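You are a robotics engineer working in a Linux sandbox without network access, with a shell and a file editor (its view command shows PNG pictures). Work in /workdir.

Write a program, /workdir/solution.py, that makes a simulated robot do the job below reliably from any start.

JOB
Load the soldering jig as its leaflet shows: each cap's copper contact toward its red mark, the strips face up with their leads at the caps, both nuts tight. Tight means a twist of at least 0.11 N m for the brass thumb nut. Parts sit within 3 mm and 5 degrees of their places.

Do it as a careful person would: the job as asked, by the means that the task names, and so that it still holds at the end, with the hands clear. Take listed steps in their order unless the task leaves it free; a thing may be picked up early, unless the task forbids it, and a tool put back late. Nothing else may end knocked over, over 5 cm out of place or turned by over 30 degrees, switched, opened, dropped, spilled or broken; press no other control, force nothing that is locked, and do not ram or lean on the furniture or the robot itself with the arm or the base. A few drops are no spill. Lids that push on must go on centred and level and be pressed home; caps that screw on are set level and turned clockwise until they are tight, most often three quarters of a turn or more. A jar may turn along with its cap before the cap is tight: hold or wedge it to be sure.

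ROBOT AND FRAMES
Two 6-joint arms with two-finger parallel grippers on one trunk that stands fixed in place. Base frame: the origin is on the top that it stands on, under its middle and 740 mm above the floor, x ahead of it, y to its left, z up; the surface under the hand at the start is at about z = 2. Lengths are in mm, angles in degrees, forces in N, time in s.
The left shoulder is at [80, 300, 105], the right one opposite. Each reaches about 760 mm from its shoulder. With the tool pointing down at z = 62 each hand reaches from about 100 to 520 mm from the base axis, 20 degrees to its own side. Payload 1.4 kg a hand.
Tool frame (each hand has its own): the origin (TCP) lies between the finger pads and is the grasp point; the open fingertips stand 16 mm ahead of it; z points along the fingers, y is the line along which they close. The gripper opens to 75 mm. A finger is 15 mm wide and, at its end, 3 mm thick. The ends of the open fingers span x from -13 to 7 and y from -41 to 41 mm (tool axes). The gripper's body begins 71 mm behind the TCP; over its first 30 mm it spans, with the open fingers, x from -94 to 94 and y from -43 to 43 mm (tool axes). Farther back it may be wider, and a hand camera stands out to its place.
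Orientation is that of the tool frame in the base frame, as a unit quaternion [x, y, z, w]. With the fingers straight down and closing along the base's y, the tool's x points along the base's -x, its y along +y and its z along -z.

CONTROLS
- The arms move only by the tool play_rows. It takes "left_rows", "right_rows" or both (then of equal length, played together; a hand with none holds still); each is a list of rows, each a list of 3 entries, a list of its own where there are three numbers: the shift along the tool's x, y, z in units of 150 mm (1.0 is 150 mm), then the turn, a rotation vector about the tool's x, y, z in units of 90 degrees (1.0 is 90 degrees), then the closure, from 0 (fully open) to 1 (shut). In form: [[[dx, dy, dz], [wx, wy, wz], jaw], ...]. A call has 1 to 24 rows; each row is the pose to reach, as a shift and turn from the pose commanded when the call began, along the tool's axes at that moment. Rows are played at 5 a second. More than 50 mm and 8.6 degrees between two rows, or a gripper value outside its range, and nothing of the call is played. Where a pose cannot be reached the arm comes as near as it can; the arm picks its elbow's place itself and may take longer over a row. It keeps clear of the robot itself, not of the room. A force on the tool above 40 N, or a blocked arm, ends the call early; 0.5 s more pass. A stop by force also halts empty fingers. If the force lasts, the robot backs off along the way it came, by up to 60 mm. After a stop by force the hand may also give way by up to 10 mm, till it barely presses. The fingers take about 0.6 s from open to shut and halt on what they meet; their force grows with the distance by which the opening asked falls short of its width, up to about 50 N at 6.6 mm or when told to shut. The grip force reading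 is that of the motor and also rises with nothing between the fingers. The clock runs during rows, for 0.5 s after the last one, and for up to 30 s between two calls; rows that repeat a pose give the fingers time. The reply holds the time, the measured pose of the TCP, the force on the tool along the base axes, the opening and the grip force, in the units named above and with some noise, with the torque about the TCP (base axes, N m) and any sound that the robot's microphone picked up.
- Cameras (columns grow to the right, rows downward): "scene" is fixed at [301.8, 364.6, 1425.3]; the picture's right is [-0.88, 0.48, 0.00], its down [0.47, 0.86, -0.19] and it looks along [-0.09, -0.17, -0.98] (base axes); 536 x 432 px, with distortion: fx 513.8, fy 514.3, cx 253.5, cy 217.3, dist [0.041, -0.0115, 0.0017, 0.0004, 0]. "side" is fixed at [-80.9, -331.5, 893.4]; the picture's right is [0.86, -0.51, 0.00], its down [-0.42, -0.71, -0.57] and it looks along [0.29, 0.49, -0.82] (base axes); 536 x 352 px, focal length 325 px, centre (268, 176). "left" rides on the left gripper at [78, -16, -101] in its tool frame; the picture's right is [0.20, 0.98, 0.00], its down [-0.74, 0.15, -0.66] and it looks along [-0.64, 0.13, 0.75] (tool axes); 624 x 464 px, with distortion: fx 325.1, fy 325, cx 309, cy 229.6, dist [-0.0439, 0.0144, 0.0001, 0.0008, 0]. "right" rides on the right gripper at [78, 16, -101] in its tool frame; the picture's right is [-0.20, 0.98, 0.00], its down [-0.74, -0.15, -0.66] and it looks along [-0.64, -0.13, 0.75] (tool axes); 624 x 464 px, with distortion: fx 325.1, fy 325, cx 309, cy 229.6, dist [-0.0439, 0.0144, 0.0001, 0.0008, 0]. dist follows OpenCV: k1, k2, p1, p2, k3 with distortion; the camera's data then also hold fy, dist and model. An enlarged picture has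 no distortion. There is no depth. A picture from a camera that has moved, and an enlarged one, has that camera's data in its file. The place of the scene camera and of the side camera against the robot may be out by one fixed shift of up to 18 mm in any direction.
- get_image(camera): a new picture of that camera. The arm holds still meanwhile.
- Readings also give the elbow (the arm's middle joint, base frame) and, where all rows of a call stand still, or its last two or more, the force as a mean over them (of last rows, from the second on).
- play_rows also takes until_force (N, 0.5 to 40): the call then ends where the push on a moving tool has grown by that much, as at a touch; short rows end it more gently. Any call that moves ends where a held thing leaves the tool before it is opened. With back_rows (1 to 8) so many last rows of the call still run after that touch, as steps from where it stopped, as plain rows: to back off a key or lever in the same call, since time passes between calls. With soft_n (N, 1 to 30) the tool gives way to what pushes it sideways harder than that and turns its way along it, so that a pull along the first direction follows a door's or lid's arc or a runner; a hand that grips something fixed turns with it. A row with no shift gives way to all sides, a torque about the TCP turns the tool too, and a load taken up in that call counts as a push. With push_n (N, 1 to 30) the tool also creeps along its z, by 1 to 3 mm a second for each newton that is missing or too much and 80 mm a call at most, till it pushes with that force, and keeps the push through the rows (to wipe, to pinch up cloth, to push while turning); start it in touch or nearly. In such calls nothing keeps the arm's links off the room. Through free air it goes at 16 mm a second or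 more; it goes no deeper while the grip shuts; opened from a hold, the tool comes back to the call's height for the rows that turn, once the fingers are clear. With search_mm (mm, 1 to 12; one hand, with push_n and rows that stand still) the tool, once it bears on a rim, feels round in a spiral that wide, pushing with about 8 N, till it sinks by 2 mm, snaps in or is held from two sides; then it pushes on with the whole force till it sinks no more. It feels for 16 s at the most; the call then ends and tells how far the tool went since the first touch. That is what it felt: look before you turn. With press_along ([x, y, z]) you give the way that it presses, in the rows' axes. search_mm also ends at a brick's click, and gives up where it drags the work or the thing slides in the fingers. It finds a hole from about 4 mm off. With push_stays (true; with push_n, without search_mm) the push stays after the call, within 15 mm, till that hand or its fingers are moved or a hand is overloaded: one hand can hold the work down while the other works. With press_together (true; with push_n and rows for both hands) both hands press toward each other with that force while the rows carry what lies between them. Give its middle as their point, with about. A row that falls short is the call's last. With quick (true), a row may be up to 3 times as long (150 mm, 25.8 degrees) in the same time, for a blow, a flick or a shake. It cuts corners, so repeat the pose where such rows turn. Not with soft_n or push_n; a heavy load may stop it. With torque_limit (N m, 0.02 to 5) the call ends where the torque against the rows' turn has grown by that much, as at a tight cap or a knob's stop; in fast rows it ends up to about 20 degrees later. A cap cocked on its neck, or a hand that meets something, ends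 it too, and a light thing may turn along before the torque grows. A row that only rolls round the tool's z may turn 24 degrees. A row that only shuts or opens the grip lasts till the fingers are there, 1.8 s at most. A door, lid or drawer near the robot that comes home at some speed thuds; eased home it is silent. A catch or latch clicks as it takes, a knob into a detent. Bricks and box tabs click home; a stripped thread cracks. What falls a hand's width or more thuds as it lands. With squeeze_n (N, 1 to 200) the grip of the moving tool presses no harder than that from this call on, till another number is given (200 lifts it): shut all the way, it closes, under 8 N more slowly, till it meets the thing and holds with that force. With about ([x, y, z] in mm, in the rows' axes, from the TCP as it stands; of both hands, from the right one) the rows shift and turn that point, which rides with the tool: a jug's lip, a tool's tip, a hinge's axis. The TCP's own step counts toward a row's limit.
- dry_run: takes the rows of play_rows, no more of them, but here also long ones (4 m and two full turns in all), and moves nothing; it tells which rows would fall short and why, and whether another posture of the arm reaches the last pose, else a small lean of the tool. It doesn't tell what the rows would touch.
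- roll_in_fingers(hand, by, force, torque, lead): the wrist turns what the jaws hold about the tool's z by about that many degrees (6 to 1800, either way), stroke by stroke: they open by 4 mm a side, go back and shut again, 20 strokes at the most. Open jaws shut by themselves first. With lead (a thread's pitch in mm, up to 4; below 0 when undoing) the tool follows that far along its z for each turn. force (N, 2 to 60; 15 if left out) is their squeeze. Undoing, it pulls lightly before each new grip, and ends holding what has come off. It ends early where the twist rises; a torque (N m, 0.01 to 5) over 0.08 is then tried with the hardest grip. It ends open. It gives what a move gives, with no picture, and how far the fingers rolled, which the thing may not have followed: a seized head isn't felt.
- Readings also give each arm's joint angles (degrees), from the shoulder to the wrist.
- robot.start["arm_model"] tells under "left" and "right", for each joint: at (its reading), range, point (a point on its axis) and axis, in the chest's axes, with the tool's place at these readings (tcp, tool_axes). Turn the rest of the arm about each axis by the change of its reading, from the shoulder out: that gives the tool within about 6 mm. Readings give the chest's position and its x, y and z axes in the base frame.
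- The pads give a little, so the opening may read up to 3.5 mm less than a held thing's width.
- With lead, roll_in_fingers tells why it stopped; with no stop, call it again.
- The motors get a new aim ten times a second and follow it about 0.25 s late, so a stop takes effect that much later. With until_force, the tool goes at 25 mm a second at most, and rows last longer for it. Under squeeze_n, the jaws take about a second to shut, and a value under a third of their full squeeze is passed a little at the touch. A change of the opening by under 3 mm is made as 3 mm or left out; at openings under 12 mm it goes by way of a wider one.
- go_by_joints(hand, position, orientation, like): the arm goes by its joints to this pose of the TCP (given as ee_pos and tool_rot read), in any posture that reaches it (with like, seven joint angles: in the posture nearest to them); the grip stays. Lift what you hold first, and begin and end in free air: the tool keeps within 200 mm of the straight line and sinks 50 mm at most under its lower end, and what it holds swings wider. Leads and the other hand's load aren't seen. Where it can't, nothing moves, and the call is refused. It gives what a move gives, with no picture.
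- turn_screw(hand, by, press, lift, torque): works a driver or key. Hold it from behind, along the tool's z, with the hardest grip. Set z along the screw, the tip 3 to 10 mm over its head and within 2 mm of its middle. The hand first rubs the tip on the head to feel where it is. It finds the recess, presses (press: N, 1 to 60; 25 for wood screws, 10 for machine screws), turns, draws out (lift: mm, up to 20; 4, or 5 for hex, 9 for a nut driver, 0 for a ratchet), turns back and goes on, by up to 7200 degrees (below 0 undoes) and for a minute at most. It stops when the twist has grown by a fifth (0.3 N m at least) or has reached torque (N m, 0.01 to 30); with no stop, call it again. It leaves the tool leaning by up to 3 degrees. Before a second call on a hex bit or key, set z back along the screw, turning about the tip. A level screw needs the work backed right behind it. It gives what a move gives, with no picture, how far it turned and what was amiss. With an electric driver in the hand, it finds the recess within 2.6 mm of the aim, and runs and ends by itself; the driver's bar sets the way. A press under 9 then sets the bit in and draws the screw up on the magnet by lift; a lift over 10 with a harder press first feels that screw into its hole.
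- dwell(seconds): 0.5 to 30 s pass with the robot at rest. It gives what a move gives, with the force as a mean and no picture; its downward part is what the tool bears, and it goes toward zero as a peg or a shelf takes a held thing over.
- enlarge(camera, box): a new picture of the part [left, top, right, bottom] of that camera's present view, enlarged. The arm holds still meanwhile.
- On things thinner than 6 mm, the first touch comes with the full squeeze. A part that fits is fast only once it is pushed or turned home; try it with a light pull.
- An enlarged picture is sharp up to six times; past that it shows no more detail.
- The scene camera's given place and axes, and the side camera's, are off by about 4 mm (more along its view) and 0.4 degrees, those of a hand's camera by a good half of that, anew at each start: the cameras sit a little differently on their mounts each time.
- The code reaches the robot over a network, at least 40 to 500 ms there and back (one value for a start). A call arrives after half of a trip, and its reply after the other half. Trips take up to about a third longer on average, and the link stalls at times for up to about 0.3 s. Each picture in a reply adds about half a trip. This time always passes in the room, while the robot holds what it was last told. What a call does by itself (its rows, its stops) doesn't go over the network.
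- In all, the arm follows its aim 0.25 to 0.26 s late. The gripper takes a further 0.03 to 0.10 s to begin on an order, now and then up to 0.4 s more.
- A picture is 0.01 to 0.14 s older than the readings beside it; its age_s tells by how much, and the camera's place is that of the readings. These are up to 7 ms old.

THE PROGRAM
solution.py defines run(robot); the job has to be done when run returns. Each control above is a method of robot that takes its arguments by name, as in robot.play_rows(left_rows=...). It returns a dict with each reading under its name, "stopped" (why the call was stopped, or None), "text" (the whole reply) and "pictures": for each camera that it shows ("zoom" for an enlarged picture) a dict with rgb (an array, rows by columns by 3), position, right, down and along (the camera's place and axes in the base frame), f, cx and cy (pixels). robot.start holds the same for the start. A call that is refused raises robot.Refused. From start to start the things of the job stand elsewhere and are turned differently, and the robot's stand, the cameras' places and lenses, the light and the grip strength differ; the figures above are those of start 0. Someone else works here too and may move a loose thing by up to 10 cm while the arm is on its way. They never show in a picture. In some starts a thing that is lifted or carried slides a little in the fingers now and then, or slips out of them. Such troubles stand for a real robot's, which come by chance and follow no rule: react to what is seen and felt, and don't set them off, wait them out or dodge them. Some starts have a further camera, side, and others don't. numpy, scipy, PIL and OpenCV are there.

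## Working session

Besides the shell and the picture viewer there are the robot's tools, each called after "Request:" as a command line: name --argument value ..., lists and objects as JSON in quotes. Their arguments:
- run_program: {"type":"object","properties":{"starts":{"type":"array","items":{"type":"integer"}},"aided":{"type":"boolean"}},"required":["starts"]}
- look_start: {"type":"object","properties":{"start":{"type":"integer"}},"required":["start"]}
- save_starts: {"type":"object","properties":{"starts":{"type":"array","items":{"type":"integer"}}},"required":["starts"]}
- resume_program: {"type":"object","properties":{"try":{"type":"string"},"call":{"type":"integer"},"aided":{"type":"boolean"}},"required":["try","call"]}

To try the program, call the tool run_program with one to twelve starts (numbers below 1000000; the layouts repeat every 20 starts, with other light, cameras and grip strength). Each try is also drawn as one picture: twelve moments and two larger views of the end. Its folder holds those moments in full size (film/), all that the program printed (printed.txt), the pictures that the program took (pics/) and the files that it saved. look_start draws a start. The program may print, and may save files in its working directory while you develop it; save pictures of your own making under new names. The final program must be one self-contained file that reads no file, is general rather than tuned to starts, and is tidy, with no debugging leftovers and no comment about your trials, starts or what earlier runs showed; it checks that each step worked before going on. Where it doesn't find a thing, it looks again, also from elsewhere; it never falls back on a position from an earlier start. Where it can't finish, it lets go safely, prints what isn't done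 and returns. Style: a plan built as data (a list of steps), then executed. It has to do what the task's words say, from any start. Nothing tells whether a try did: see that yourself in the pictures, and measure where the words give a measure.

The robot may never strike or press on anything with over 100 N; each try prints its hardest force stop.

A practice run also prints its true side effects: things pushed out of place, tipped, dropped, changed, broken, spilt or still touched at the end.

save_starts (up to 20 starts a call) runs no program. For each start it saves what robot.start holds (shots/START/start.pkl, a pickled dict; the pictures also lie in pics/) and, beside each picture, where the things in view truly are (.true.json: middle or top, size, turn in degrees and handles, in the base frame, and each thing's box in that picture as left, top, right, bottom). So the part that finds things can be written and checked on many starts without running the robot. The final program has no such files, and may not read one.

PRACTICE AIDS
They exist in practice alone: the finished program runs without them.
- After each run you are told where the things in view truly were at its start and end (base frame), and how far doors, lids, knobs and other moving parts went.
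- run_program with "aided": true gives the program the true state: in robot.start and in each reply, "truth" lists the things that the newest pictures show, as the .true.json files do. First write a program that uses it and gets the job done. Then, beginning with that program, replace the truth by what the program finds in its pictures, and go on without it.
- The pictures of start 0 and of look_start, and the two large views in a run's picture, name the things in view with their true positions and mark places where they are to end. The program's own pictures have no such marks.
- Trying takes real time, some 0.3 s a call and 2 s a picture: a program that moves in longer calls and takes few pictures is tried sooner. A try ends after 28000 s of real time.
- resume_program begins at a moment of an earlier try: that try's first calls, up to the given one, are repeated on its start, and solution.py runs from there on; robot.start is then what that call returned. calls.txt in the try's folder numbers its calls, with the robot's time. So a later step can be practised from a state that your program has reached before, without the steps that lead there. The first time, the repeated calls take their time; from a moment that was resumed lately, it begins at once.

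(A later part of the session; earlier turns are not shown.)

```bash
cd /workdir; cat src/5_parts.py
```

```text
# ------------------------------------------------------------------------------- parts

@dataclass(eq=False)
class Grip:
    hand: np.ndarray        # in the part's frame
    width: float
    opening: float
    cost: float
    seats: bool = True      # whether the part can be seated when held like this

    def holds(self, arm):
        return abs(arm.width + 1 - self.width) < 3


def grips(tip, yaws, width, opening, pitches=(0, -15, 15, -30, 30), leans=(0,), cost=0, steepest=30):
    """Grips at one spot of a part; those that lean or pitch too steeply only move it aside."""
    found = []
    for lean, pitch, yaw in itertools.product(leans, pitches, yaws):
        rise = np.abs(np.sin(np.radians((pitch, lean)))) @ (4, .4 * opening)
        awkward = abs(pitch) / 10 + max(pitch - 10, 0) / 8 + abs(lean) / 3
        found.append(Grip(hand_pose(tip + rise * UP, yaw, pitch, lean), width, opening, cost + awkward,
                          not lean and abs(pitch) <= steepest))
    return found


@dataclass(eq=False)
class Kind:
    name: str
    solids: list
    colour: str             # what it mostly shows from above, and how clearly at the least
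    clear: float
    turns: range            # the yaws that differ in outline
    alike: tuple            # the yaws that make no difference at all
    seats: list             # in the jig's frame, in the order of loading
    entry: float            # how far above its seat it begins to engage
    grips: list
    squeeze: float
    spots: list             # where it may be put down for a new grip
    play: tuple             # how far from their places its corners may be seen, along x and y
    tip: float = 0          # how far it is tipped to enter a recess; 0 if it goes onto pins
    match: float = .55      # the share of its edges that must be found, and the least number
    edges: int = 25
    roll: np.ndarray = None     # if it lies the wrong way up: how it is put down, and what it then is
    becomes: "Kind" = None
    catches: list = ()          # or the grips with which the other hand takes it over

    @property
    def family(self):
        return self.becomes.family if self.becomes else self

    @property
    def height(self):
        return max(s.z[1] for s in self.solids if s.sharp)

    @property
    def reach(self):
        return footprint(self.solids).max() / 2

    def corners(self, margin=0):
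        x, y = footprint(self.solids) / 2 + margin
        return grid(span(x), span(y), (0, self.height))

    def lies_level(self, T):
        return np.ptp(apply(T, self.corners()[::2])[:, 2]) < 2.5

    def underside(self):
        """Points all over what the part shows from below, drawn in so that its sides may touch things."""
        half, middle = footprint(self.solids) / 2, (*self.solids[0].centre, 0)
        points = grid(*(np.linspace(*span(size - .5), int(size)) for size in half), [0])
        heights = levels([(self.solids, np.eye(4))], points + middle, -1)
        points = points * (*1 - 2.5 / half, 0) + middle
        points[:, 2] = heights - heights.min()
        return points[heights < self.height]

    def overlap(self, A, B):
        """Whether two such parts would lie on one another."""
        width = footprint(self.solids).min()
        end = np.r_[footprint(self.solids) - width, 0] / 2
        a, b = (apply(T, np.linspace(-end, end, 30))[:, :2] for T in (A, B))
        return norm(a[:, None] - b, axis=2).min() < width + 3


CAP_PLAY = 3.5      # degrees that a cap may seem turned in its pocket
CAP_TURNING_GRIPS = grips((0, 0, 9), (0, 180), 26, 36)
BOARD_SPOTS = [(112, y, BOARD_TOP) for y in (-130, -78, -26, 26, 78, 130)]
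MAT_SPOTS = [(x, y, MAT_TOP) for x in (20, 100, 180) for y in (-195, 195)]
ANY_YAW = tuple(range(0, 360, 18))
STEEP = (0, -15, 15, -30, 30, 45)
ANY_TILT = dict(pitches=STEEP, leans=(0, -9, 9))

CAPS = Kind(
    "cap", CAP, "blue", clear=.1, turns=range(1), alike=(0,),
    seats=[flat(0, y, BOARD_TOP) for y in LANES[::-1]], entry=2.4, play=(1.6, 1.6), tip=8, squeeze=30,
    grips=(grips((0, 0, 6.2), (90, -90), 12.6, 24, steepest=15, **ANY_TILT)
           + grips((0, 0, 6.2), (0, 180), 26, 37, cost=.5, steepest=15, **ANY_TILT)),
    spots=[flat(*spot, yaw) for spot in BOARD_SPOTS[2:] for yaw in range(0, 360, 45)])
PLATES = Kind(
    "keeper plate", PLATE, "steel", clear=.2, turns=range(0, 360, 4), alike=(0,),
    seats=[flat(z=17.5)], entry=PIN_TOP - 17.5, play=(2.3, 2.3), squeeze=45, match=.62,
    grips=(grips((-29.2, 0, 6), (0, 180), 59.2, 73, steepest=15)
           + grips((-29.2, 0, 6), (90, -90), 10, 24, cost=2, steepest=-1, **ANY_TILT)),
    spots=[flat(119, 0, BOARD_TOP), *(flat(x, 215, MAT_TOP, yaw) for x in (105, 45) for yaw in (90, -90))])
STRIPS = Kind(
    "strip", STRIP, "white", clear=.55, turns=range(0, 180, 3), alike=(0,),
    seats=[flat(105, y, RAIL_TOP) for y in LANES], entry=2, play=(1.7, 1.3), tip=14, squeeze=22,
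    grips=[grip for x, cost in ((-18, 0), (8, 1), (-32, 1))
           for grip in grips((x, 0, -3.5), (0, 180), 10.4, 21, (0, -15, 15, 30), cost=cost)],
    spots=[flat(105, y, 27) for y in (-78, -26)])
BARS = Kind(
    "pressure bar", BAR, "yellow", clear=.15, turns=range(0, 180, 2), alike=(0, 180),
    seats=[flat(STUD_X, 0, 26.6)], entry=STUD_TOP - 26.6, play=(2.5, 2.5), squeeze=45, match=.45,
    grips=([grip for z, opening, cost in ((4, 24, 0), (6, 19, 1.5), (8, 17.5, 3))
            for grip in grips((0, 0, z), (90,), 14, opening, cost=cost)]
           + [grip for y in (-70, 70, -100, 100)
              for grip in grips((0, y, 3), (90,), 14, 24, leans=(0, -9, 9), cost=abs(y) / 18, steepest=-1)]),
    spots=[flat(105, -195, MAT_TOP, 90), flat(-80, -60, MAT_TOP), flat(112, 0, 27.3)])
NUTS = Kind(
    "nut", NUT, "brass", clear=.2, turns=range(1), alike=ANY_YAW,
    seats=[flat(STUD_X, y, THREAD_TOP) for y in (STUD_Y, -STUD_Y)], entry=STUD_TOP - THREAD_TOP,
    play=(2, 2), squeeze=25, match=.33, edges=14,
    grips=(grips((0, 0, 3), (0,), 25.4, 38, steepest=0, **ANY_TILT)
           + grips((0, 0, 6), (0,), 25.4, 36, (-15, 30, 45), cost=1.5, steepest=0)
           + grips((0, 0, 6), (0,), 25.4, 31, cost=5, steepest=-1)),
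    spots=[flat(*spot) for spot in BOARD_SPOTS + MAT_SPOTS])
KINDS = (CAPS, PLATES, STRIPS, BARS, NUTS)


def rolling_grips(tip):
    return grips(tip, (180,), 25.4, 38, (-36,), steepest=45) + grips(tip, (0,), 25.4, 38, (42,), steepest=45)


def rolled(before, after):
    """Most of a quarter turn about a point that lies at these heights; the part falls the rest."""
    return pose(after * UP, (0, 80, 0)) @ flat(z=-before)


# A nut that has fallen may lie on its rim or upside down. One or two rolls set it right.
OPEN_SPOTS = MAT_SPOTS + [(170, -300, MAT_TOP), *itertools.product((20, 100, 180), (290, 360), [MAT_TOP])]
NUTS_ON_RIM = replace(
    NUTS, name="nut on its rim", solids=NUT_ON_RIM, match=.45, turns=range(0, 180, 10),
    alike=(0,), squeeze=45, roll=rolled(12.7, 9.5), becomes=NUTS,
    grips=(rolling_grips((3, 0, 5.5))
           + grips((0, 0, 5), (0, 180), 25.4, 38, steepest=-1, **ANY_TILT)
           + grips((0, 0, 5), (90, -90), 12, 30, cost=2, steepest=-1, **ANY_TILT)),
    spots=[flat(*spot, yaw) for spot in OPEN_SPOTS for yaw in range(0, 360, 30)])
UPTURNED_NUTS = replace(
    NUTS, name="upturned nut", solids=UPTURNED_NUT, squeeze=45, roll=rolled(4.5, 13.3), becomes=NUTS_ON_RIM,
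    grips=(rolling_grips((3, 0, 2)) + grips((0, 0, 2), (0,), 25.4, 38, steepest=-1, **ANY_TILT)
           + grips((0, 0, 2), (0,), 25.4, 31, cost=5, steepest=-1)),
    spots=[flat(*spot) for spot in OPEN_SPOTS])

# An upturned cap or plate is passed to the other hand, which takes it from the opposite side.
UPTURNED_CAPS = replace(
    CAPS, name="upturned cap", solids=UPTURNED_CAP, alike=ANY_YAW, becomes=CAPS,
    grips=grips((0, 0, 5), (0,), 41.8, 56), catches=grips((0, 0, -4), (90, -90), 41.8, 68, (0,)),
    spots=[flat(*spot, yaw) for spot in BOARD_SPOTS for yaw in range(0, 360, 45)])
UPTURNED_PLATES = replace(
    PLATES, name="upturned keeper plate", solids=UPTURNED_PLATE, becomes=PLATES,
    grips=[grip for y in span(26) for grip in grips((0, y, 16), (0, 180), 19, 48, STEEP, steepest=45)],
    catches=grips((-29.2, 0, 9), (90, -90), 10, 40))
UPTURNED = {kind.family: kind for kind in (UPTURNED_CAPS, UPTURNED_PLATES, UPTURNED_NUTS)}


@dataclass(eq=False)
class Part:
    kind: Kind
    pose: np.ndarray
    seat: int = None        # which seat it is in, if any


# What tells a part's ends apart (copper contact, solder pads, collar): the points where it
# shows, the solids that may hide it, and a vote from the colours seen there.
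MARKS = {
    CAPS: (grid((-13.5, -10.5), (-4.5, -1.5, 1.5, 4.5), [4.25]), CAP[2:3],
           lambda red, green, blue: np.mean(red > blue - .1) - .4),
    STRIPS: (grid(np.arange(-73, -62, .7), np.arange(-3.5, 3.6, .7), [2]), [],
             lambda red, green, blue: min(np.ptp(np.percentile(green, (5, 80))), .4) - .2),
    NUTS_ON_RIM: (grid((6, 7, 8), (-2, 0, 2), [18.3]), NUT_ON_RIM,
                  lambda red, green, blue: np.mean(red > green + .05) - .4)}


def faces_backward(pictures, kind, T):
    """Whether a part's mark shows at the other end than T says."""
    (points, hiding, vote), votes = MARKS[kind], 0
    for picture, sign in itertools.product(pictures, (1, -1)):
        world = apply(T, points * (sign, sign, 1))
        seen = picture.shows(world) & (first_hits([(hiding, T)], picture.eye, world - picture.eye)[1] > 1)
        if seen.mean() > .45:
            votes += sign * vote(*picture.colours(world[seen]).T)
    note("      votes", kind.name, votes, level=2 if kind is NUTS_ON_RIM else 3)  #DBG
    return votes < -.1


def upside_down(picture, kind, T):
    """Whether a part shows its underside: a nut's collar, or the plain back of a cap or plate."""
    def contrast(points, cut):
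        points = points + kind.solids[kind.family is NUTS].z[1] * UP
        return np.ptp(np.percentile(picture.colours(apply(T, points)).mean(1), (cut, 100 - cut)))

    if kind.family is NUTS:
        note("      collar", contrast(rings(4.6, 5.3, 6, 6.7), 5), contrast(rings(8.5, 9.5), 5), level=2)  #DBG
        return contrast(rings(4.6, 5.3, 6, 6.7), 5) > 2 * contrast(rings(8.5, 9.5), 5) + .1
    if kind.family is CAPS:
        note("      plain", contrast(rings(8, 11, 14, 17), 10), level=2)  #DBG
        return contrast(rings(8, 11, 14, 17), 10) < .4
    if kind.family is PLATES: note("      plain", contrast(grid([kind.solids[1].centre[0]], range(-60, 61, 3), [0]), 15), level=2)  #DBG
    handle_line = grid([kind.solids[1].centre[0]], range(-60, 61, 3), [0])
    return kind.family is PLATES and contrast(handle_line, 15) < .5


def shows_brass(picture, kind, T, others):
    """Whether a nut at T has its colour wherever it is neither hidden nor before the yellow bar."""
    solids, T = (WHEEL, T @ WHEEL_ON_RIM) if kind is NUTS_ON_RIM else (kind.solids, T)
    points = apply(T, np.mean(solids[0].z) * UP) + rings(*range(5, 14)) @ picture.pose[:3, :3].T
    names = np.array([s.colour for body, _ in others for s in body] + ["ground"])
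    behind, far = first_hits(others, picture.eye, points - picture.eye)
    near = first_hits([(solids, T)], picture.eye, points - picture.eye)[1]
    _, green, blue = picture.colours(points)[(near < far) & (names[behind] != "yellow")].T
    note("      brass", len(green), np.mean(green > blue + .5) if len(green) else 0, level=2)  #DBG
    return len(green) > 30 and np.mean(green > blue + .5) > .7


def shift_of_holes(picture, T):
    """How far along a bar at T its holes show as gaps in the yellow; the arm may hide either one."""
    shifts, found = grid(np.arange(-4, 4.1, .4), np.arange(-20, 20.1, .25), [0]), []
    yellow = picture.rgb[..., 0].astype(np.float32) - picture.rgb[..., 2]
    for hole in BAR[1:]:
        points = apply(T, shifts[:, None] + (*hole.centre, hole.z[0]) + rings(2.9, 4.3))
        inner, outer = np.split(picture.sample(yellow, picture.project(points)), 2, axis=1)
        scores = (outer - inner).mean(1) - outer.std(1)
        if scores.max() > 12:
            found.append(shifts[scores.argmax(), 1])
    note("    holes", found)  #DBG
    return np.mean(found or [0])


def measure(pictures, part, spread, others, search=0, turns=(0,), pivot=None):
    """Fit a part, turning it end for end where its marks say so."""
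    kind = part.kind
    if kind is NUTS_ON_RIM:
        fit = locate(pictures, WHEEL, part.pose @ WHEEL_ON_RIM, spread, others, search, turns, part.pose)
        return replace(fit, pose=fit.pose @ inv(WHEEL_ON_RIM))
    solids = HELD_NUT if kind is NUTS and pivot is not None else kind.solids
    fit = locate(pictures, solids, part.pose, spread, others, search, turns, pivot)
    if kind in (CAPS, STRIPS) and pivot is None and faces_backward(pictures, kind, fit.pose):
        fit = locate(pictures, kind.solids, fit.pose @ flat(yaw=180), spread, others)
    return fit


BERTH = 3       # kept from seated parts, unless that leaves no way to go on
LEVEL_SPREAD = (10, 10, 1.5, .5, .5, 10)    # of a loose part about the pose expected
LEANING_SPREAD = (10, 10, 3, 5, 5, 10)
TILTS = ((0, 0, 0), (14, 0, 0), (-14, 0, 0), (0, 14, 0), (0, -14, 0))


class Bench:
    """What is known of the work place. The jig, as first seen, fixes the world frame."""
    AREA = ((-190, 480), (-520, 520))       # where parts may lie, in the jig's frame

    def __init__(self, robot):
        self.robot, self.parts = robot, []
        self.jig = self.rack = self.leaflet = self.overview = self.first_tiles = None
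        self.camera_error, self.berth = np.eye(4), BERTH

    def bodies(self, *without):
        rack = [] if self.rack is None else [(RACK, self.rack)]
        return [(JIG, self.jig), *rack, *((p.kind.solids, p.pose) for p in self.parts if p not in without)]

    def room(self, *without):
        """All that the arms must keep clear of, with a wider berth for parts in their seats."""
        seated = [p for p in self.parts if p.seat is not None and p not in without]
        return Room([*self.bodies(*without, *seated), (LEAFLET, self.leaflet), (NEIGHBOURS, self.jig),
                     (ROBOT, np.eye(4)),
                     *(([s.padded(self.berth) for s in p.kind.solids], p.pose) for p in seated)])

    def landmarks(self):
        """The jig's model with the strips that lie in its slots, and the other bodies."""
        strips = self.seated(STRIPS)
        solids = [s.shifted(STRIPS.seats[p.seat][:3, 3]) for p in strips for s in STRIP]
        return JIG + solids, self.bodies(*strips)[1:]

    def loose(self, kind):
        return [p for p in self.parts if kind in (p.kind, p.kind.family) and p.seat is None]

    def seated(self, kind):
        return [p for p in self.parts if p.kind is kind and p.seat is not None]

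    def on_jig(self, kinds):
        """The parts of these kinds that lie above the jig's board, in the order of loading."""
        return [p for kind in kinds for p in self.parts if p.kind is kind and p.pose[2, 3] > BOARD_TOP + 1]

    def free_seats(self, kind):
        return sorted(set(range(len(kind.seats))) - {p.seat for p in self.seated(kind)})

    def heights(self, points, without=None):
        return np.maximum(MAT_TOP, levels(self.bodies(without), points))

    def is_free(self, kind, T, without=None):
        """Whether nothing stands higher than a resting spot where the part would cover it."""
        x, y = footprint(kind.solids) / 2 + 4
        points = grid(*(np.linspace(-half, half, int(half / 2) + 2) for half in (x, y)), [0])
        if kind.solids[0].radius:
            points = points[norm(points, axis=1) <= x]
        return self.heights(apply(T, points), without).max() < T[2, 3] + .5

    def settled(self, kind, T):
        """The pose into which a part tips when it is laid level on what is under its place in T."""
        middle, half = kind.underside.mean(0), (footprint(kind.solids) / 2 + 20).astype(int)
        frame = flat(*apply(T, middle)[:2], 0, yaw_of(T))
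        ground = self.heights(apply(frame, grid(*(range(-n, n) for n in half), [0]))).reshape(2 * half)
        tilt, steps = np.zeros(3), grid(range(-3, 4), range(-3, 4), [0]) * (*50 / half[::-1], 0)
        for scale in (*[1] * 11, .3, .1):
            tilts = tilt + scale * steps
            points = (kind.underside - middle) @ Rotation.from_rotvec(-tilts, degrees=True).as_matrix()
            x, y = (points[..., :2] + half + .5).astype(int).transpose(2, 0, 1)
            heights = (ground[x, y] - points[..., 2]).max(1)
            tilt, height = tilts[heights.argmin()], heights.min()
        return frame @ pose(height * UP, tilt) @ pose(-middle)

    def scene(self, points=None):
        """A picture from the scene camera, enlarged around the points if there are any."""
        if points is None:
            picture = self.overview = Picture(self.robot.get_image(camera="scene")["pictures"]["scene"])
        else:
            box = self.overview.box_around(points)
            picture = Picture(self.robot.enlarge(camera="scene", box=box)["pictures"]["zoom"])
        picture.pose = self.camera_error @ picture.pose
        return picture

    def find_jig(self):
        spread = (20, 20, 20, .4, .4, 4)
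        view = TopView([self.scene()], np.eye(4), ((50, 750), (-500, 700)), BOARD_TOP, 4)
        for _, guess in view.find(JIG, ("wood", "rail"), range(-45, 46, 3), 2):
            fit = locate([self.overview], JIG, guess, spread, search=10)
            close = self.scene(apply(fit.pose, [(x, y, 0) for x in (-50, 210) for y in span(170)]))
            fit = locate([close], JIG, fit.pose, spread)
            if fit.good():
                self.jig = flat(*fit.pose[:2, 3], 0, yaw_of(fit.pose))
                self.camera_error = self.jig @ inv(fit.pose)
                self.overview.pose = self.camera_error @ self.overview.pose
                note("jig", fit.pose[:3, 3], turn_of(fit.pose), fit.share)  #DBG
                return
        raise Trouble("the jig was not found")

    def find_leaflet(self):
        """The stand whose white front has the clearest lower and side borders."""
        def face(up, y):
            return up * LEAFLET_RIDGE / LEAFLET_HEIGHT, y, MAT_TOP + up

        half, picture = LEAFLET_WIDTH / 2, self.overview
        borders = [(face(up, s * (half - 5)), face(up, s * (half + 6)))
                   for up in range(20, 220, 14) for s in (1, -1)]
        borders += [(face(6, y), (-6, y, MAT_TOP)) for y in range(-195, 200, 26)]
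        places = grid(range(200, 400, 3), range(-200, 200, 4), [0])
        paper, best = colour_evidence(picture.log - picture.cast, "paper"), -np.inf
        for yaw in range(-10, 11, 2):
            points = apply(self.jig, places[:, None] + apply(flat(yaw=yaw), np.reshape(borders, (-1, 3))))
            seen = picture.sample(paper, picture.project(points))
            score = (seen[:, ::2] - seen[:, 1::2]).mean(1)
            if score.max() > best:
                best, self.leaflet = score.max(), self.jig @ flat(*places[score.argmax()], yaw)
        note("leaflet", (inv(self.jig) @ self.leaflet)[:2, 3], yaw_of(self.leaflet), float(best))  #DBG

    def survey(self, kinds):
        """Find the loose parts of these kinds afresh with the scene camera."""
        (x0, x1), (y0, y1) = self.AREA
        xs, ys = np.linspace(x0, x1, 3), np.linspace(y0, y1, 5)
        tiles = [self.scene(apply(self.jig, [(x, y, 10) for x in xs[i:i + 2] for y in ys[j:j + 2]]))
                 for i in range(2) for j in range(4)]
        upset = [p for p in self.loose(NUTS) if p.kind.becomes]     # their way up is known, but hard to see
        self.parts = [p for p in self.parts if p.seat is not None or p.kind.family not in kinds]
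        for part in upset:
            self.parts += self.confirmed(part.kind, levelled(part.pose), self.scene)
        for kind in sorted(kinds, key=lambda kind: -kind.reach):    # small parts may lie on large ones
            self.spot(kind, tiles, self.scene)
        self.first_tiles = self.first_tiles or tiles
        for tile, before in zip(tiles, self.first_tiles):
            tile.cover_unchanged(before)
        for kind in filter(self.missing, kinds):
            self.spot(kind, tiles, self.scene)

    def sight_seated(self, part):
        """A picture from above of a part that was put into its seat, and its fit there."""
        kind, others, spread = part.kind, self.bodies(part), (3, 3, .3, .3, .3, 4)
        picture = self.scene(apply(part.pose, kind.corners(60)))
        jig = locate([picture], JIG, self.jig, (.5, .5, .01, .01, .01, .1), self.bodies()[1:])
        picture.pose = self.jig @ inv(jig.pose) @ picture.pose
        fit = measure([picture], part, spread, others)
        if not fit.good(.6):
            turns = range(-40, 41, 8) if kind is CAPS else (-4, 0, 4)
            fit = max(fit, measure([picture], part, spread, others, 5, turns), key=Fit.score)
        note("  inspected", kind.name, part.seat, (inv(part.pose) @ fit.pose)[:3, 3], yaw_of(inv(part.pose) @ fit.pose), fit.share)  #DBG
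        return picture, fit

    def recognised(self, picture, kind, fit, share, without=None):
        """Whether a fit is good enough; a nut's knurled outline is poor, so its colour counts too."""
        return fit.good(share, kind.edges) and (
            kind.family is not NUTS or shows_brass(picture, kind, fit.pose, self.bodies(without)))

    def in_seat(self, part):
        kind, (picture, fit) = part.kind, self.sight_seated(part)
        off, points = inv(part.pose) @ fit.pose, kind.corners() * (not kind.solids[0].radius)
        return (self.recognised(picture, kind, fit, min(.45, kind.match), part)
                and (abs(apply(off, points) - points)[:, :2] < kind.play).all()
                and (kind is not CAPS or abs(yaw_of(off)) < CAP_PLAY))

    def inspect(self, kinds):
        """Forget the parts of these kinds that were seated but are not seen in their seats."""
        self.parts = [p for p in self.parts if p.seat is None or p.kind not in kinds or self.in_seat(p)]

    def known(self, kind, T):
        return any(p.kind.family is kind.family and norm((p.pose - T)[:2, 3]) < 12 for p in self.parts)

    def missing(self, kind):
        return len(kind.seats) - sum(p.kind.family is kind.family for p in self.parts)

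    def lowered(self, kind, T):
        """The pose T, moved up or down until the part just touches what is under it."""
        T = levelled(T) if kind.lies_level(T) else T
        points = apply(T, kind.underside)
        return raised(T, (self.heights(points) - points[:, 2]).max())

    def resting(self, picture, kind, T, search):
        """Fit a loose part near T, trying the ways in which it could rest there."""
        def tried(start, search=5):
            level = kind.lies_level(start)
            fit = measure([picture], Part(kind, start), LEVEL_SPREAD if level else LEANING_SPREAD,
                          self.bodies(), search, turns)
            note("        tried", kind.name, (inv(self.jig) @ start)[:3, 3], tilt_of(start), "->", (inv(self.jig) @ fit.pose)[:3, 3], tilt_of(fit.pose), fit.share, fit.matched, level=3)  #DBG
            return replace(fit, pose=levelled(fit.pose)) if level else fit

        def merit(fit):
            return fit.share + .08 * kind.lies_level(fit.pose)

        turns = range(0, 360, 15) if kind is CAPS else (-12, 0, 12) if kind is NUTS_ON_RIM else (0,)
        if kind is STRIPS and self.rack is None:
            return tried(flat(*T[:2, 3], RACK_TOP, yaw_of(T)), search)
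        first = tried(self.settled(kind, T), search)
        best = tried(self.settled(kind, first.pose))
        if abs(best.pose - first.pose)[2, 3] < 1.5:
            best = max(best, first, key=merit)
        for _ in range(3 if kind.family in (CAPS, PLATES) else 0):
            if merit(best) < .95:
                starts = [levelled(best.pose), *(best.pose @ pose(turn=turn) for turn in TILTS)]
                best = max((tried(self.lowered(kind, start)) for start in starts), key=merit)
                best = tried(self.lowered(kind, best.pose))
        return best if tilt_of(best.pose) < 45 else Fit(T)

    def confirmed(self, kind, T, closer):
        """The loose part that a closer look shows near T, as a list of one or none."""
        search = 25 if kind is BARS else 14
        picture = closer(apply(self.settled(kind, T), kind.corners(search + 6)))
        for way_up in [kind, UPTURNED[kind]] if kind in UPTURNED else [kind]:
            fit = self.resting(picture, way_up, T @ flat(yaw=180 * (way_up is not kind)), search)
            note("  spotted", way_up.name, fit.share, fit.matched, (inv(self.jig) @ fit.pose)[:3, 3], yaw_of(fit.pose), tilt_of(fit.pose), dev_truth(kind.family, fit.pose))  #DBG
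            if self.recognised(picture, way_up, fit, way_up.match) and (
                    kind.becomes or upside_down(picture, way_up, fit.pose) == (way_up is not kind)):
                backward = kind is NUTS_ON_RIM and faces_backward([picture], kind, fit.pose)
                return [Part(way_up, fit.pose @ flat(yaw=180 * backward))]
        return []

    def spot(self, kind, pictures, closer):
        """Add the parts of a kind that show in the pictures and are not yet known."""
        level, eye = RACK_TOP if kind is STRIPS else MAT_TOP, pictures[0].eye
        top = next(s.z[1] for s in kind.solids if s.colour == kind.colour)
        view = TopView(pictures, self.jig, self.AREA, level + top, 3 if kind.reach > 100 else 2)
        for score, T in view.find(kind.solids, (kind.colour,), kind.turns, len(kind.seats) + 7):
            drawn = first_hits([(LEAFLET_CORE, self.leaflet)], eye, (T[:3, 3] - eye)[None])[1] < 1
            if self.known(kind, T) or drawn or score < kind.clear or not self.missing(kind):
                continue
            seats = [Part(kind.family, self.jig @ kind.seats[i], i) for i in self.free_seats(kind.family)]
            part = next((p for p in seats if norm((p.pose - T)[:2, 3]) < 25 and self.in_seat(p)), None)
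            found = [part] if part else self.confirmed(kind, T, closer)
            self.parts += [p for p in found if p is part or not self.known(kind, p.pose)]
        if kind is NUTS and self.missing(kind):
            self.spot(NUTS_ON_RIM, pictures, closer)
        if self.rack is None and self.loose(STRIPS):
            middle = np.median([p.pose[:2, 3] for p in self.loose(STRIPS)], 0)
            self.rack = flat(*middle, 0, np.median([yaw_of(p.pose) for p in self.loose(STRIPS)]))
```

```bash
cd /workdir; cat src/6_plan.py
```

```text
# ---------------------------------------------------------------------------- planning

DETOUR_COST = 6     # of putting a part down for a new grip
SCREW_OPENING = 44


def beyond(a, b):
    """The signed distance from a corner, given how far a point lies beyond either of its sides."""
    return np.hypot(a.clip(0), b.clip(0)) + np.maximum(a, b).clip(max=0)


class Room:
    """Solids to keep clear of."""

    def __init__(self, bodies):
        solids = [(s, T @ flat(*s.centre, np.mean(s.z))) for solids, T in bodies for s in solids]
        self.frames = np.array([T for _, T in solids])
        self.halves = np.array([(*s.half, np.ptp(s.z) / 2) for s, _ in solids])
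        self.radii = np.array([s.radius for s, _ in solids])
        extents = self.halves + np.outer(self.radii, (1, 1, 0))
        self.tops = self.frames[:, 2, 3] + (abs(self.frames[:, 2, :3]) * extents).sum(1)

    def gap(self, cloud):
        """The least distance from balls (x, y, z, radius) to any solid or to the table."""
        near = self.tops > cloud[:, 2].min() - 30
        rows = inv(self.frames[near])[:, :3].transpose(1, 2, 0)
        along, across, level = abs(cloud[:, :3] @ rows[:, :3] + rows[:, 3:]) - self.halves[near].T[:, None]
        distance = beyond(beyond(along, across) - self.radii[near], level)
        return (np.minimum(distance.min(1), cloud[:, 2] - MAT_TOP) - cloud[:, 3]).min()


def skin(sections, spacing, radius):
    """Balls over the sides of a body that is given by the corners of its cross-sections."""
    balls = []
    for near, far in zip(sections, sections[1:]):
        step = spacing(near[0, 2])
        for corners in np.linspace(near, far, int(abs(far[0, 2] - near[0, 2]) / step) + 2):
            for i, j in ((0, 1), (1, 3), (3, 2), (2, 0)):
                count = int(norm(corners[i] - corners[j]) / step) + 1
                balls += [(*p, radius(p[2])) for p in np.linspace(corners[i], corners[j], count, False)]
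    return balls


@functools.cache
def hand_cloud(opening):
    """The hand as balls; the farther from the fingertips, the more room they ask for."""
    camera = [(78, y, -117, 32) for y in (-16, 16)] + [(40, 0, -140, 25)]
    return np.array(camera + [
        ball for sections in (*gripper_corners(opening), section_corners(WRIST))
        for ball in skin(sections, lambda z: 6 + min(-z, 80) / 4, lambda z: np.interp(-z, (15, 85), (0, 7)))])


@functools.cache
def part_cloud(kind):
    corners = kind.corners(10 if kind is STRIPS else 0).reshape(4, 2, 3).transpose(1, 0, 2)
    return np.array(skin(corners, lambda z: 14, lambda z: 0))


def arm_cloud(arm, joints, opening, load=None):
    """The hand, the forearm and a load (kind, pose in the hand) as balls in the world."""
    def placed(T, cloud):
        return np.c_[apply(T, cloud[:, :3]), cloud[:, 3]]

    hand, frames = arm.calibration.hand(joints), link_frames(arm.side, joints)
    elbow, wrist, roll = (frames[i][:3, 3] for i in (2, 3, 4))
    links = np.vstack([np.linspace(elbow, wrist, 6)[2:], [roll]])
    clouds = [placed(hand, hand_cloud(opening)), np.c_[links, np.full(len(links), 55)]]
    if load:
        clouds.append(placed(hand @ load[1], part_cloud(load[0])))
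    return np.vstack(clouds)


def strain(arm, hand, opening, room, above=24):
    """A cost that grows as the hand nears the arm's limits or other things, there and above."""
    joints = [arm.calibration.joints(raised(hand, height)) for height in (0, above)]
    margin = min(map(joint_margin, joints))
    if margin < 2:
        return np.inf
    gap = min(room.gap(arm_cloud(arm, q, opening)) for q in joints)
    return np.inf if gap < .2 else max(0, 12 - margin) / 4 + max(0, 3 - gap)


def tipped(kind, goal, lead, angle, back=0, above=0):
    """A part at its seat with the edge toward `lead` lowest, just clear of the floor."""
    rise = footprint(kind.solids)[1] / 2 * math.sin(math.radians(angle)) + .3
    turned = pose(goal[:3, 3] - back * lead + (rise + above) * UP, angle * np.cross(UP, lead))
    return turned @ flat(yaw=yaw_of(goal))


def best_tip(arm, kind, goal, grip, room):
    """The cost, lead and angle of the easiest way to tip a part toward one of the fingers."""
    across = unit((goal @ grip.hand)[:3, 1] * (1, 1, 0))
    return min(((strain(arm, tipped(kind, goal, lead, kind.tip * share, 1.8) @ grip.hand, grip.width, room, 8)
                 + 6 * (1 - share), lead, kind.tip * share)
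                for lead in (across, -across) for share in (.3, .6, 1)), key=lambda way: way[0])


@dataclass
class Move:
    """One carry of a part."""
    cost: float
    part: Part = None
    arm: Arm = None
    grip: Grip = None
    origin: np.ndarray = None
    goal: np.ndarray = None
    seat: int = None            # none if the part is only put down for a new grip
    hold: np.ndarray = None     # the part's pose in the hand, while it is held

    def hand_at(self, T):
        return T @ inv(self.hold)

    def check_grip(self):
        if not self.grip.holds(self.arm):
            raise Trouble(f"the fingers do not hold the {self.part.kind.name}")


def best_handover(bench, arms, giver, kind, grip):
    """The cost and the pose in the air at which an upturned part changes hands, and the second carry."""
    receiver, room, ways = next(arm for arm in arms if arm is not giver), bench.room(), []
    meetings = [pose((x, 0, 250), (-90 * SIDES[giver.side], 0, 0)) @ flat(yaw=spin)
                for x in (260, 330) for spin in range(0, 360, 30)]
    spots = [bench.jig @ T for T in kind.spots if bench.is_free(kind.becomes, bench.jig @ T)]
    for catch in kind.catches:
        taking = pose(kind.height * UP, (0, 180, 0)) @ catch.hand
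        costs = [strain(giver, T @ grip.hand, grip.opening, room)
                 + strain(receiver, T @ taking, catch.opening, room) for T in meetings]
        meeting = meetings[np.argmin(costs)]
        for spot in (raised(T, max(0, 2 - catch.hand[2, 3])) for T in spots):
            cost = catch.cost + min(costs) + strain(receiver, spot @ catch.hand, catch.opening, room)
            onward = Move(cost, None, receiver, catch, meeting @ taking @ inv(catch.hand), spot)
            ways.append((cost, meeting, onward))
    return min(ways, key=lambda way: way[0], default=(np.inf, None, None))


def best_move(bench, arms, kind, failures, in_the_way=()):
    """The cheapest carry of a part to its seat, or the first of two by way of a resting spot.

    A part that is in the way goes onto the mat, one that leans is first laid level, and one that
    lies the wrong way up is turned over. A part that lies on the seat goes before others; a way
    that has failed costs more.
    """
    seat = None if kind.becomes else min(bench.free_seats(kind), default=0)
    goal = bench.jig @ kind.seats[seat or 0]
    first = in_the_way or [part for part in bench.loose(kind) if kind.overlap(part.pose, goal)]
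    seat_room, spot_room = bench.room(*first), bench.room()
    spots = [bench.jig @ T for T in kind.spots if not in_the_way or T[2, 3] == MAT_TOP]
    ways = [(arm, grip) for arm in arms for grip in kind.grips]

    def blame(arm, hand):
        changes = (inv(T @ f.grip.hand) @ hand for f in failures if f.arm is arm
                   for T in ([f.origin, f.goal] if f.seat is None else [f.origin]))
        return sum(2 + 4 * math.exp(-norm(turn_of(T)) / 25) for T in changes if norm(T[:3, 3]) < 20)

    def easiest(arm, grip, places, room, above=24, roll=np.eye(4)):
        turned = (T @ flat(yaw=turn) @ roll for T in places for turn in kind.alike)
        return min(((strain(arm, T @ grip.hand, grip.opening, room, above) + blame(arm, T @ grip.hand), T)
                    for T in turned), key=lambda pair: pair[0], default=(np.inf, goal))

    @functools.cache
    def free(i, without=None):
        return bench.is_free(kind, spots[i], without)

    @functools.cache
    def seating(arm, grip):
        if not grip.seats:
            return np.inf, goal
        if kind.catches:
            return best_handover(bench, arms, arm, kind, grip)[:2]
        if kind.becomes:
            return easiest(arm, grip, [T for i, T in enumerate(spots) if free(i)], spot_room, roll=kind.roll)
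        cost, place = easiest(arm, grip, [goal], seat_room, max(24, kind.entry + 5))
        if kind.tip and cost < np.inf:
            cost += best_tip(arm, kind, goal, grip, seat_room)[0]
        return cost, place

    @functools.cache
    def onward(i):
        return min((grip.cost + seating(arm, grip)[0] + easiest(arm, grip, [spots[i]], spot_room)[0]
                    for arm, grip in ways if seating(arm, grip)[0] < np.inf), default=np.inf)

    takes, best = [], Move(np.inf)
    for part in first or bench.loose(kind):
        room, direct = bench.room(part), not in_the_way and (kind.becomes or kind.lies_level(part.pose))
        for arm, grip in ways:
            if grip.cost < best.cost:
                cost, origin = easiest(arm, grip, [part.pose], room)
                cost += grip.cost
                takes.append(Move(cost, part, arm, grip, origin))
                if direct and cost < best.cost and cost + seating(arm, grip)[0] < best.cost:
                    extra, place = seating(arm, grip)
                    best = Move(cost + extra, part, arm, grip, origin, place, seat)
    for take in sorted(takes, key=lambda move: move.cost):
        for i, spot in enumerate(spots):
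            if (take.cost + DETOUR_COST < best.cost and norm((spot - take.origin)[:2, 3]) > 10
                    and free(i, take.part)):
                cost, place = easiest(take.arm, take.grip, [spot], spot_room)
                cost += take.cost + DETOUR_COST
                if cost < best.cost and cost + onward(i) < best.cost:
                    best = replace(take, cost=cost + onward(i), goal=place)
    return best if best.part else None


def best_turn(bench, arms, cap, seen):
    """The arm and grip that most easily turn a cap from how it is seen to how it belongs."""
    def cost(arm, grip):
        return grip.cost + sum(strain(arm, T @ grip.hand, grip.opening, room) for T in (seen, cap.pose))

    room = bench.room(cap)
    arm, grip = min(itertools.product(arms, CAP_TURNING_GRIPS), key=lambda way: cost(*way))
    if cost(arm, grip) == np.inf:
        raise Trouble("neither hand can turn the cap back")
    return arm, grip


def screw_pose(nut, yaw):
    return hand_pose(nut.pose[:3, 3] + 4.5 * UP, yaw)


def best_stroke(bench, arms, nut):
    """The arm that turns a nut most easily, and the clockwise run of yaws that it goes through."""
    room, yaws = bench.room(nut), -7. * np.arange(74)
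    costs = [[strain(arm, screw_pose(nut, yaw), SCREW_OPENING, room) for yaw in yaws] for arm in arms]
    for count in (22, 14, 7):
        runs = np.lib.stride_tricks.sliding_window_view(costs, count, axis=1).sum(2)
        if runs.min() < np.inf:
            arm, first = np.unravel_index(runs.argmin(), runs.shape)
            return arms[arm], yaws[first:first + count]
    raise Trouble("neither hand can turn the nut")


def hand_at_rest(side, azimuth, radius, height, yaw=0):
    return hand_pose(apply(flat(*shoulder(side)[:2], 0, azimuth), (radius, 0, height)), azimuth + yaw)


def crossings(side, start, goal, heights):
    """Poses to pass between two places: directly, drawn in, or by way of one near the shoulder."""
    def ends(height):
        return [raised(T, max(0, height - T[2, 3])) for T in (start, goal)]

    def drawn_in(T, radius):
        outward = T[:2, 3] - shoulder(side)[:2]
        return flat(*unit(outward) * min(0, radius - norm(outward))) @ T

    yield from map(ends, heights)
    for radius, (first, last) in itertools.product((330, 240), map(ends, heights)):
        yield [first, drawn_in(first, radius), drawn_in(last, radius), last]
    for height, azimuth, radius, yaw in itertools.product(
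            heights[-2:], range(-60, 61, 20), (200, 300), range(-90, 91, 45)):
        first, last = ends(height)
        yield [first, hand_at_rest(side, azimuth, radius, height, yaw), last]


def route_to(arm, goal, room, opening, load=None, heights=(45, 65, 85, 110, 140)):
    """Joint readings that lead up, across and down to a pose, as low and direct as is clear."""
    def within_limits(T):
        return np.clip(arm.calibration.joints(arm.within_reach(T)), JOINT_LOW + 1, JOINT_HIGH - 1)

    def gaps(route, load):
        return (room.gap(arm_cloud(arm, joints, opening, load)) for a, b in zip(route, route[1:])
                for joints in np.linspace(a, b, int(abs(b - a).max() / 4) + 2))

    best = least = min(1, room.gap(arm_cloud(arm, arm.joints, opening)) - 1)
    choice, end = None, within_limits(goal)
    for poses in crossings(arm.side, arm.hand, goal, heights):
        route = [within_limits(T) for T in poses]
        if all(gap > best for gap in gaps(route, load)) and min(gaps([route[-1], end], None)) > least:
            best, choice = min(gaps(route, load)), [*route, end]
        if best > 14:
            break
    note("    route", float(best), len(choice or ()), level=2)  #DBG
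    if choice is None:
        raise NoWay(f"the {arm.side} arm has no clear way")
    return choice
```

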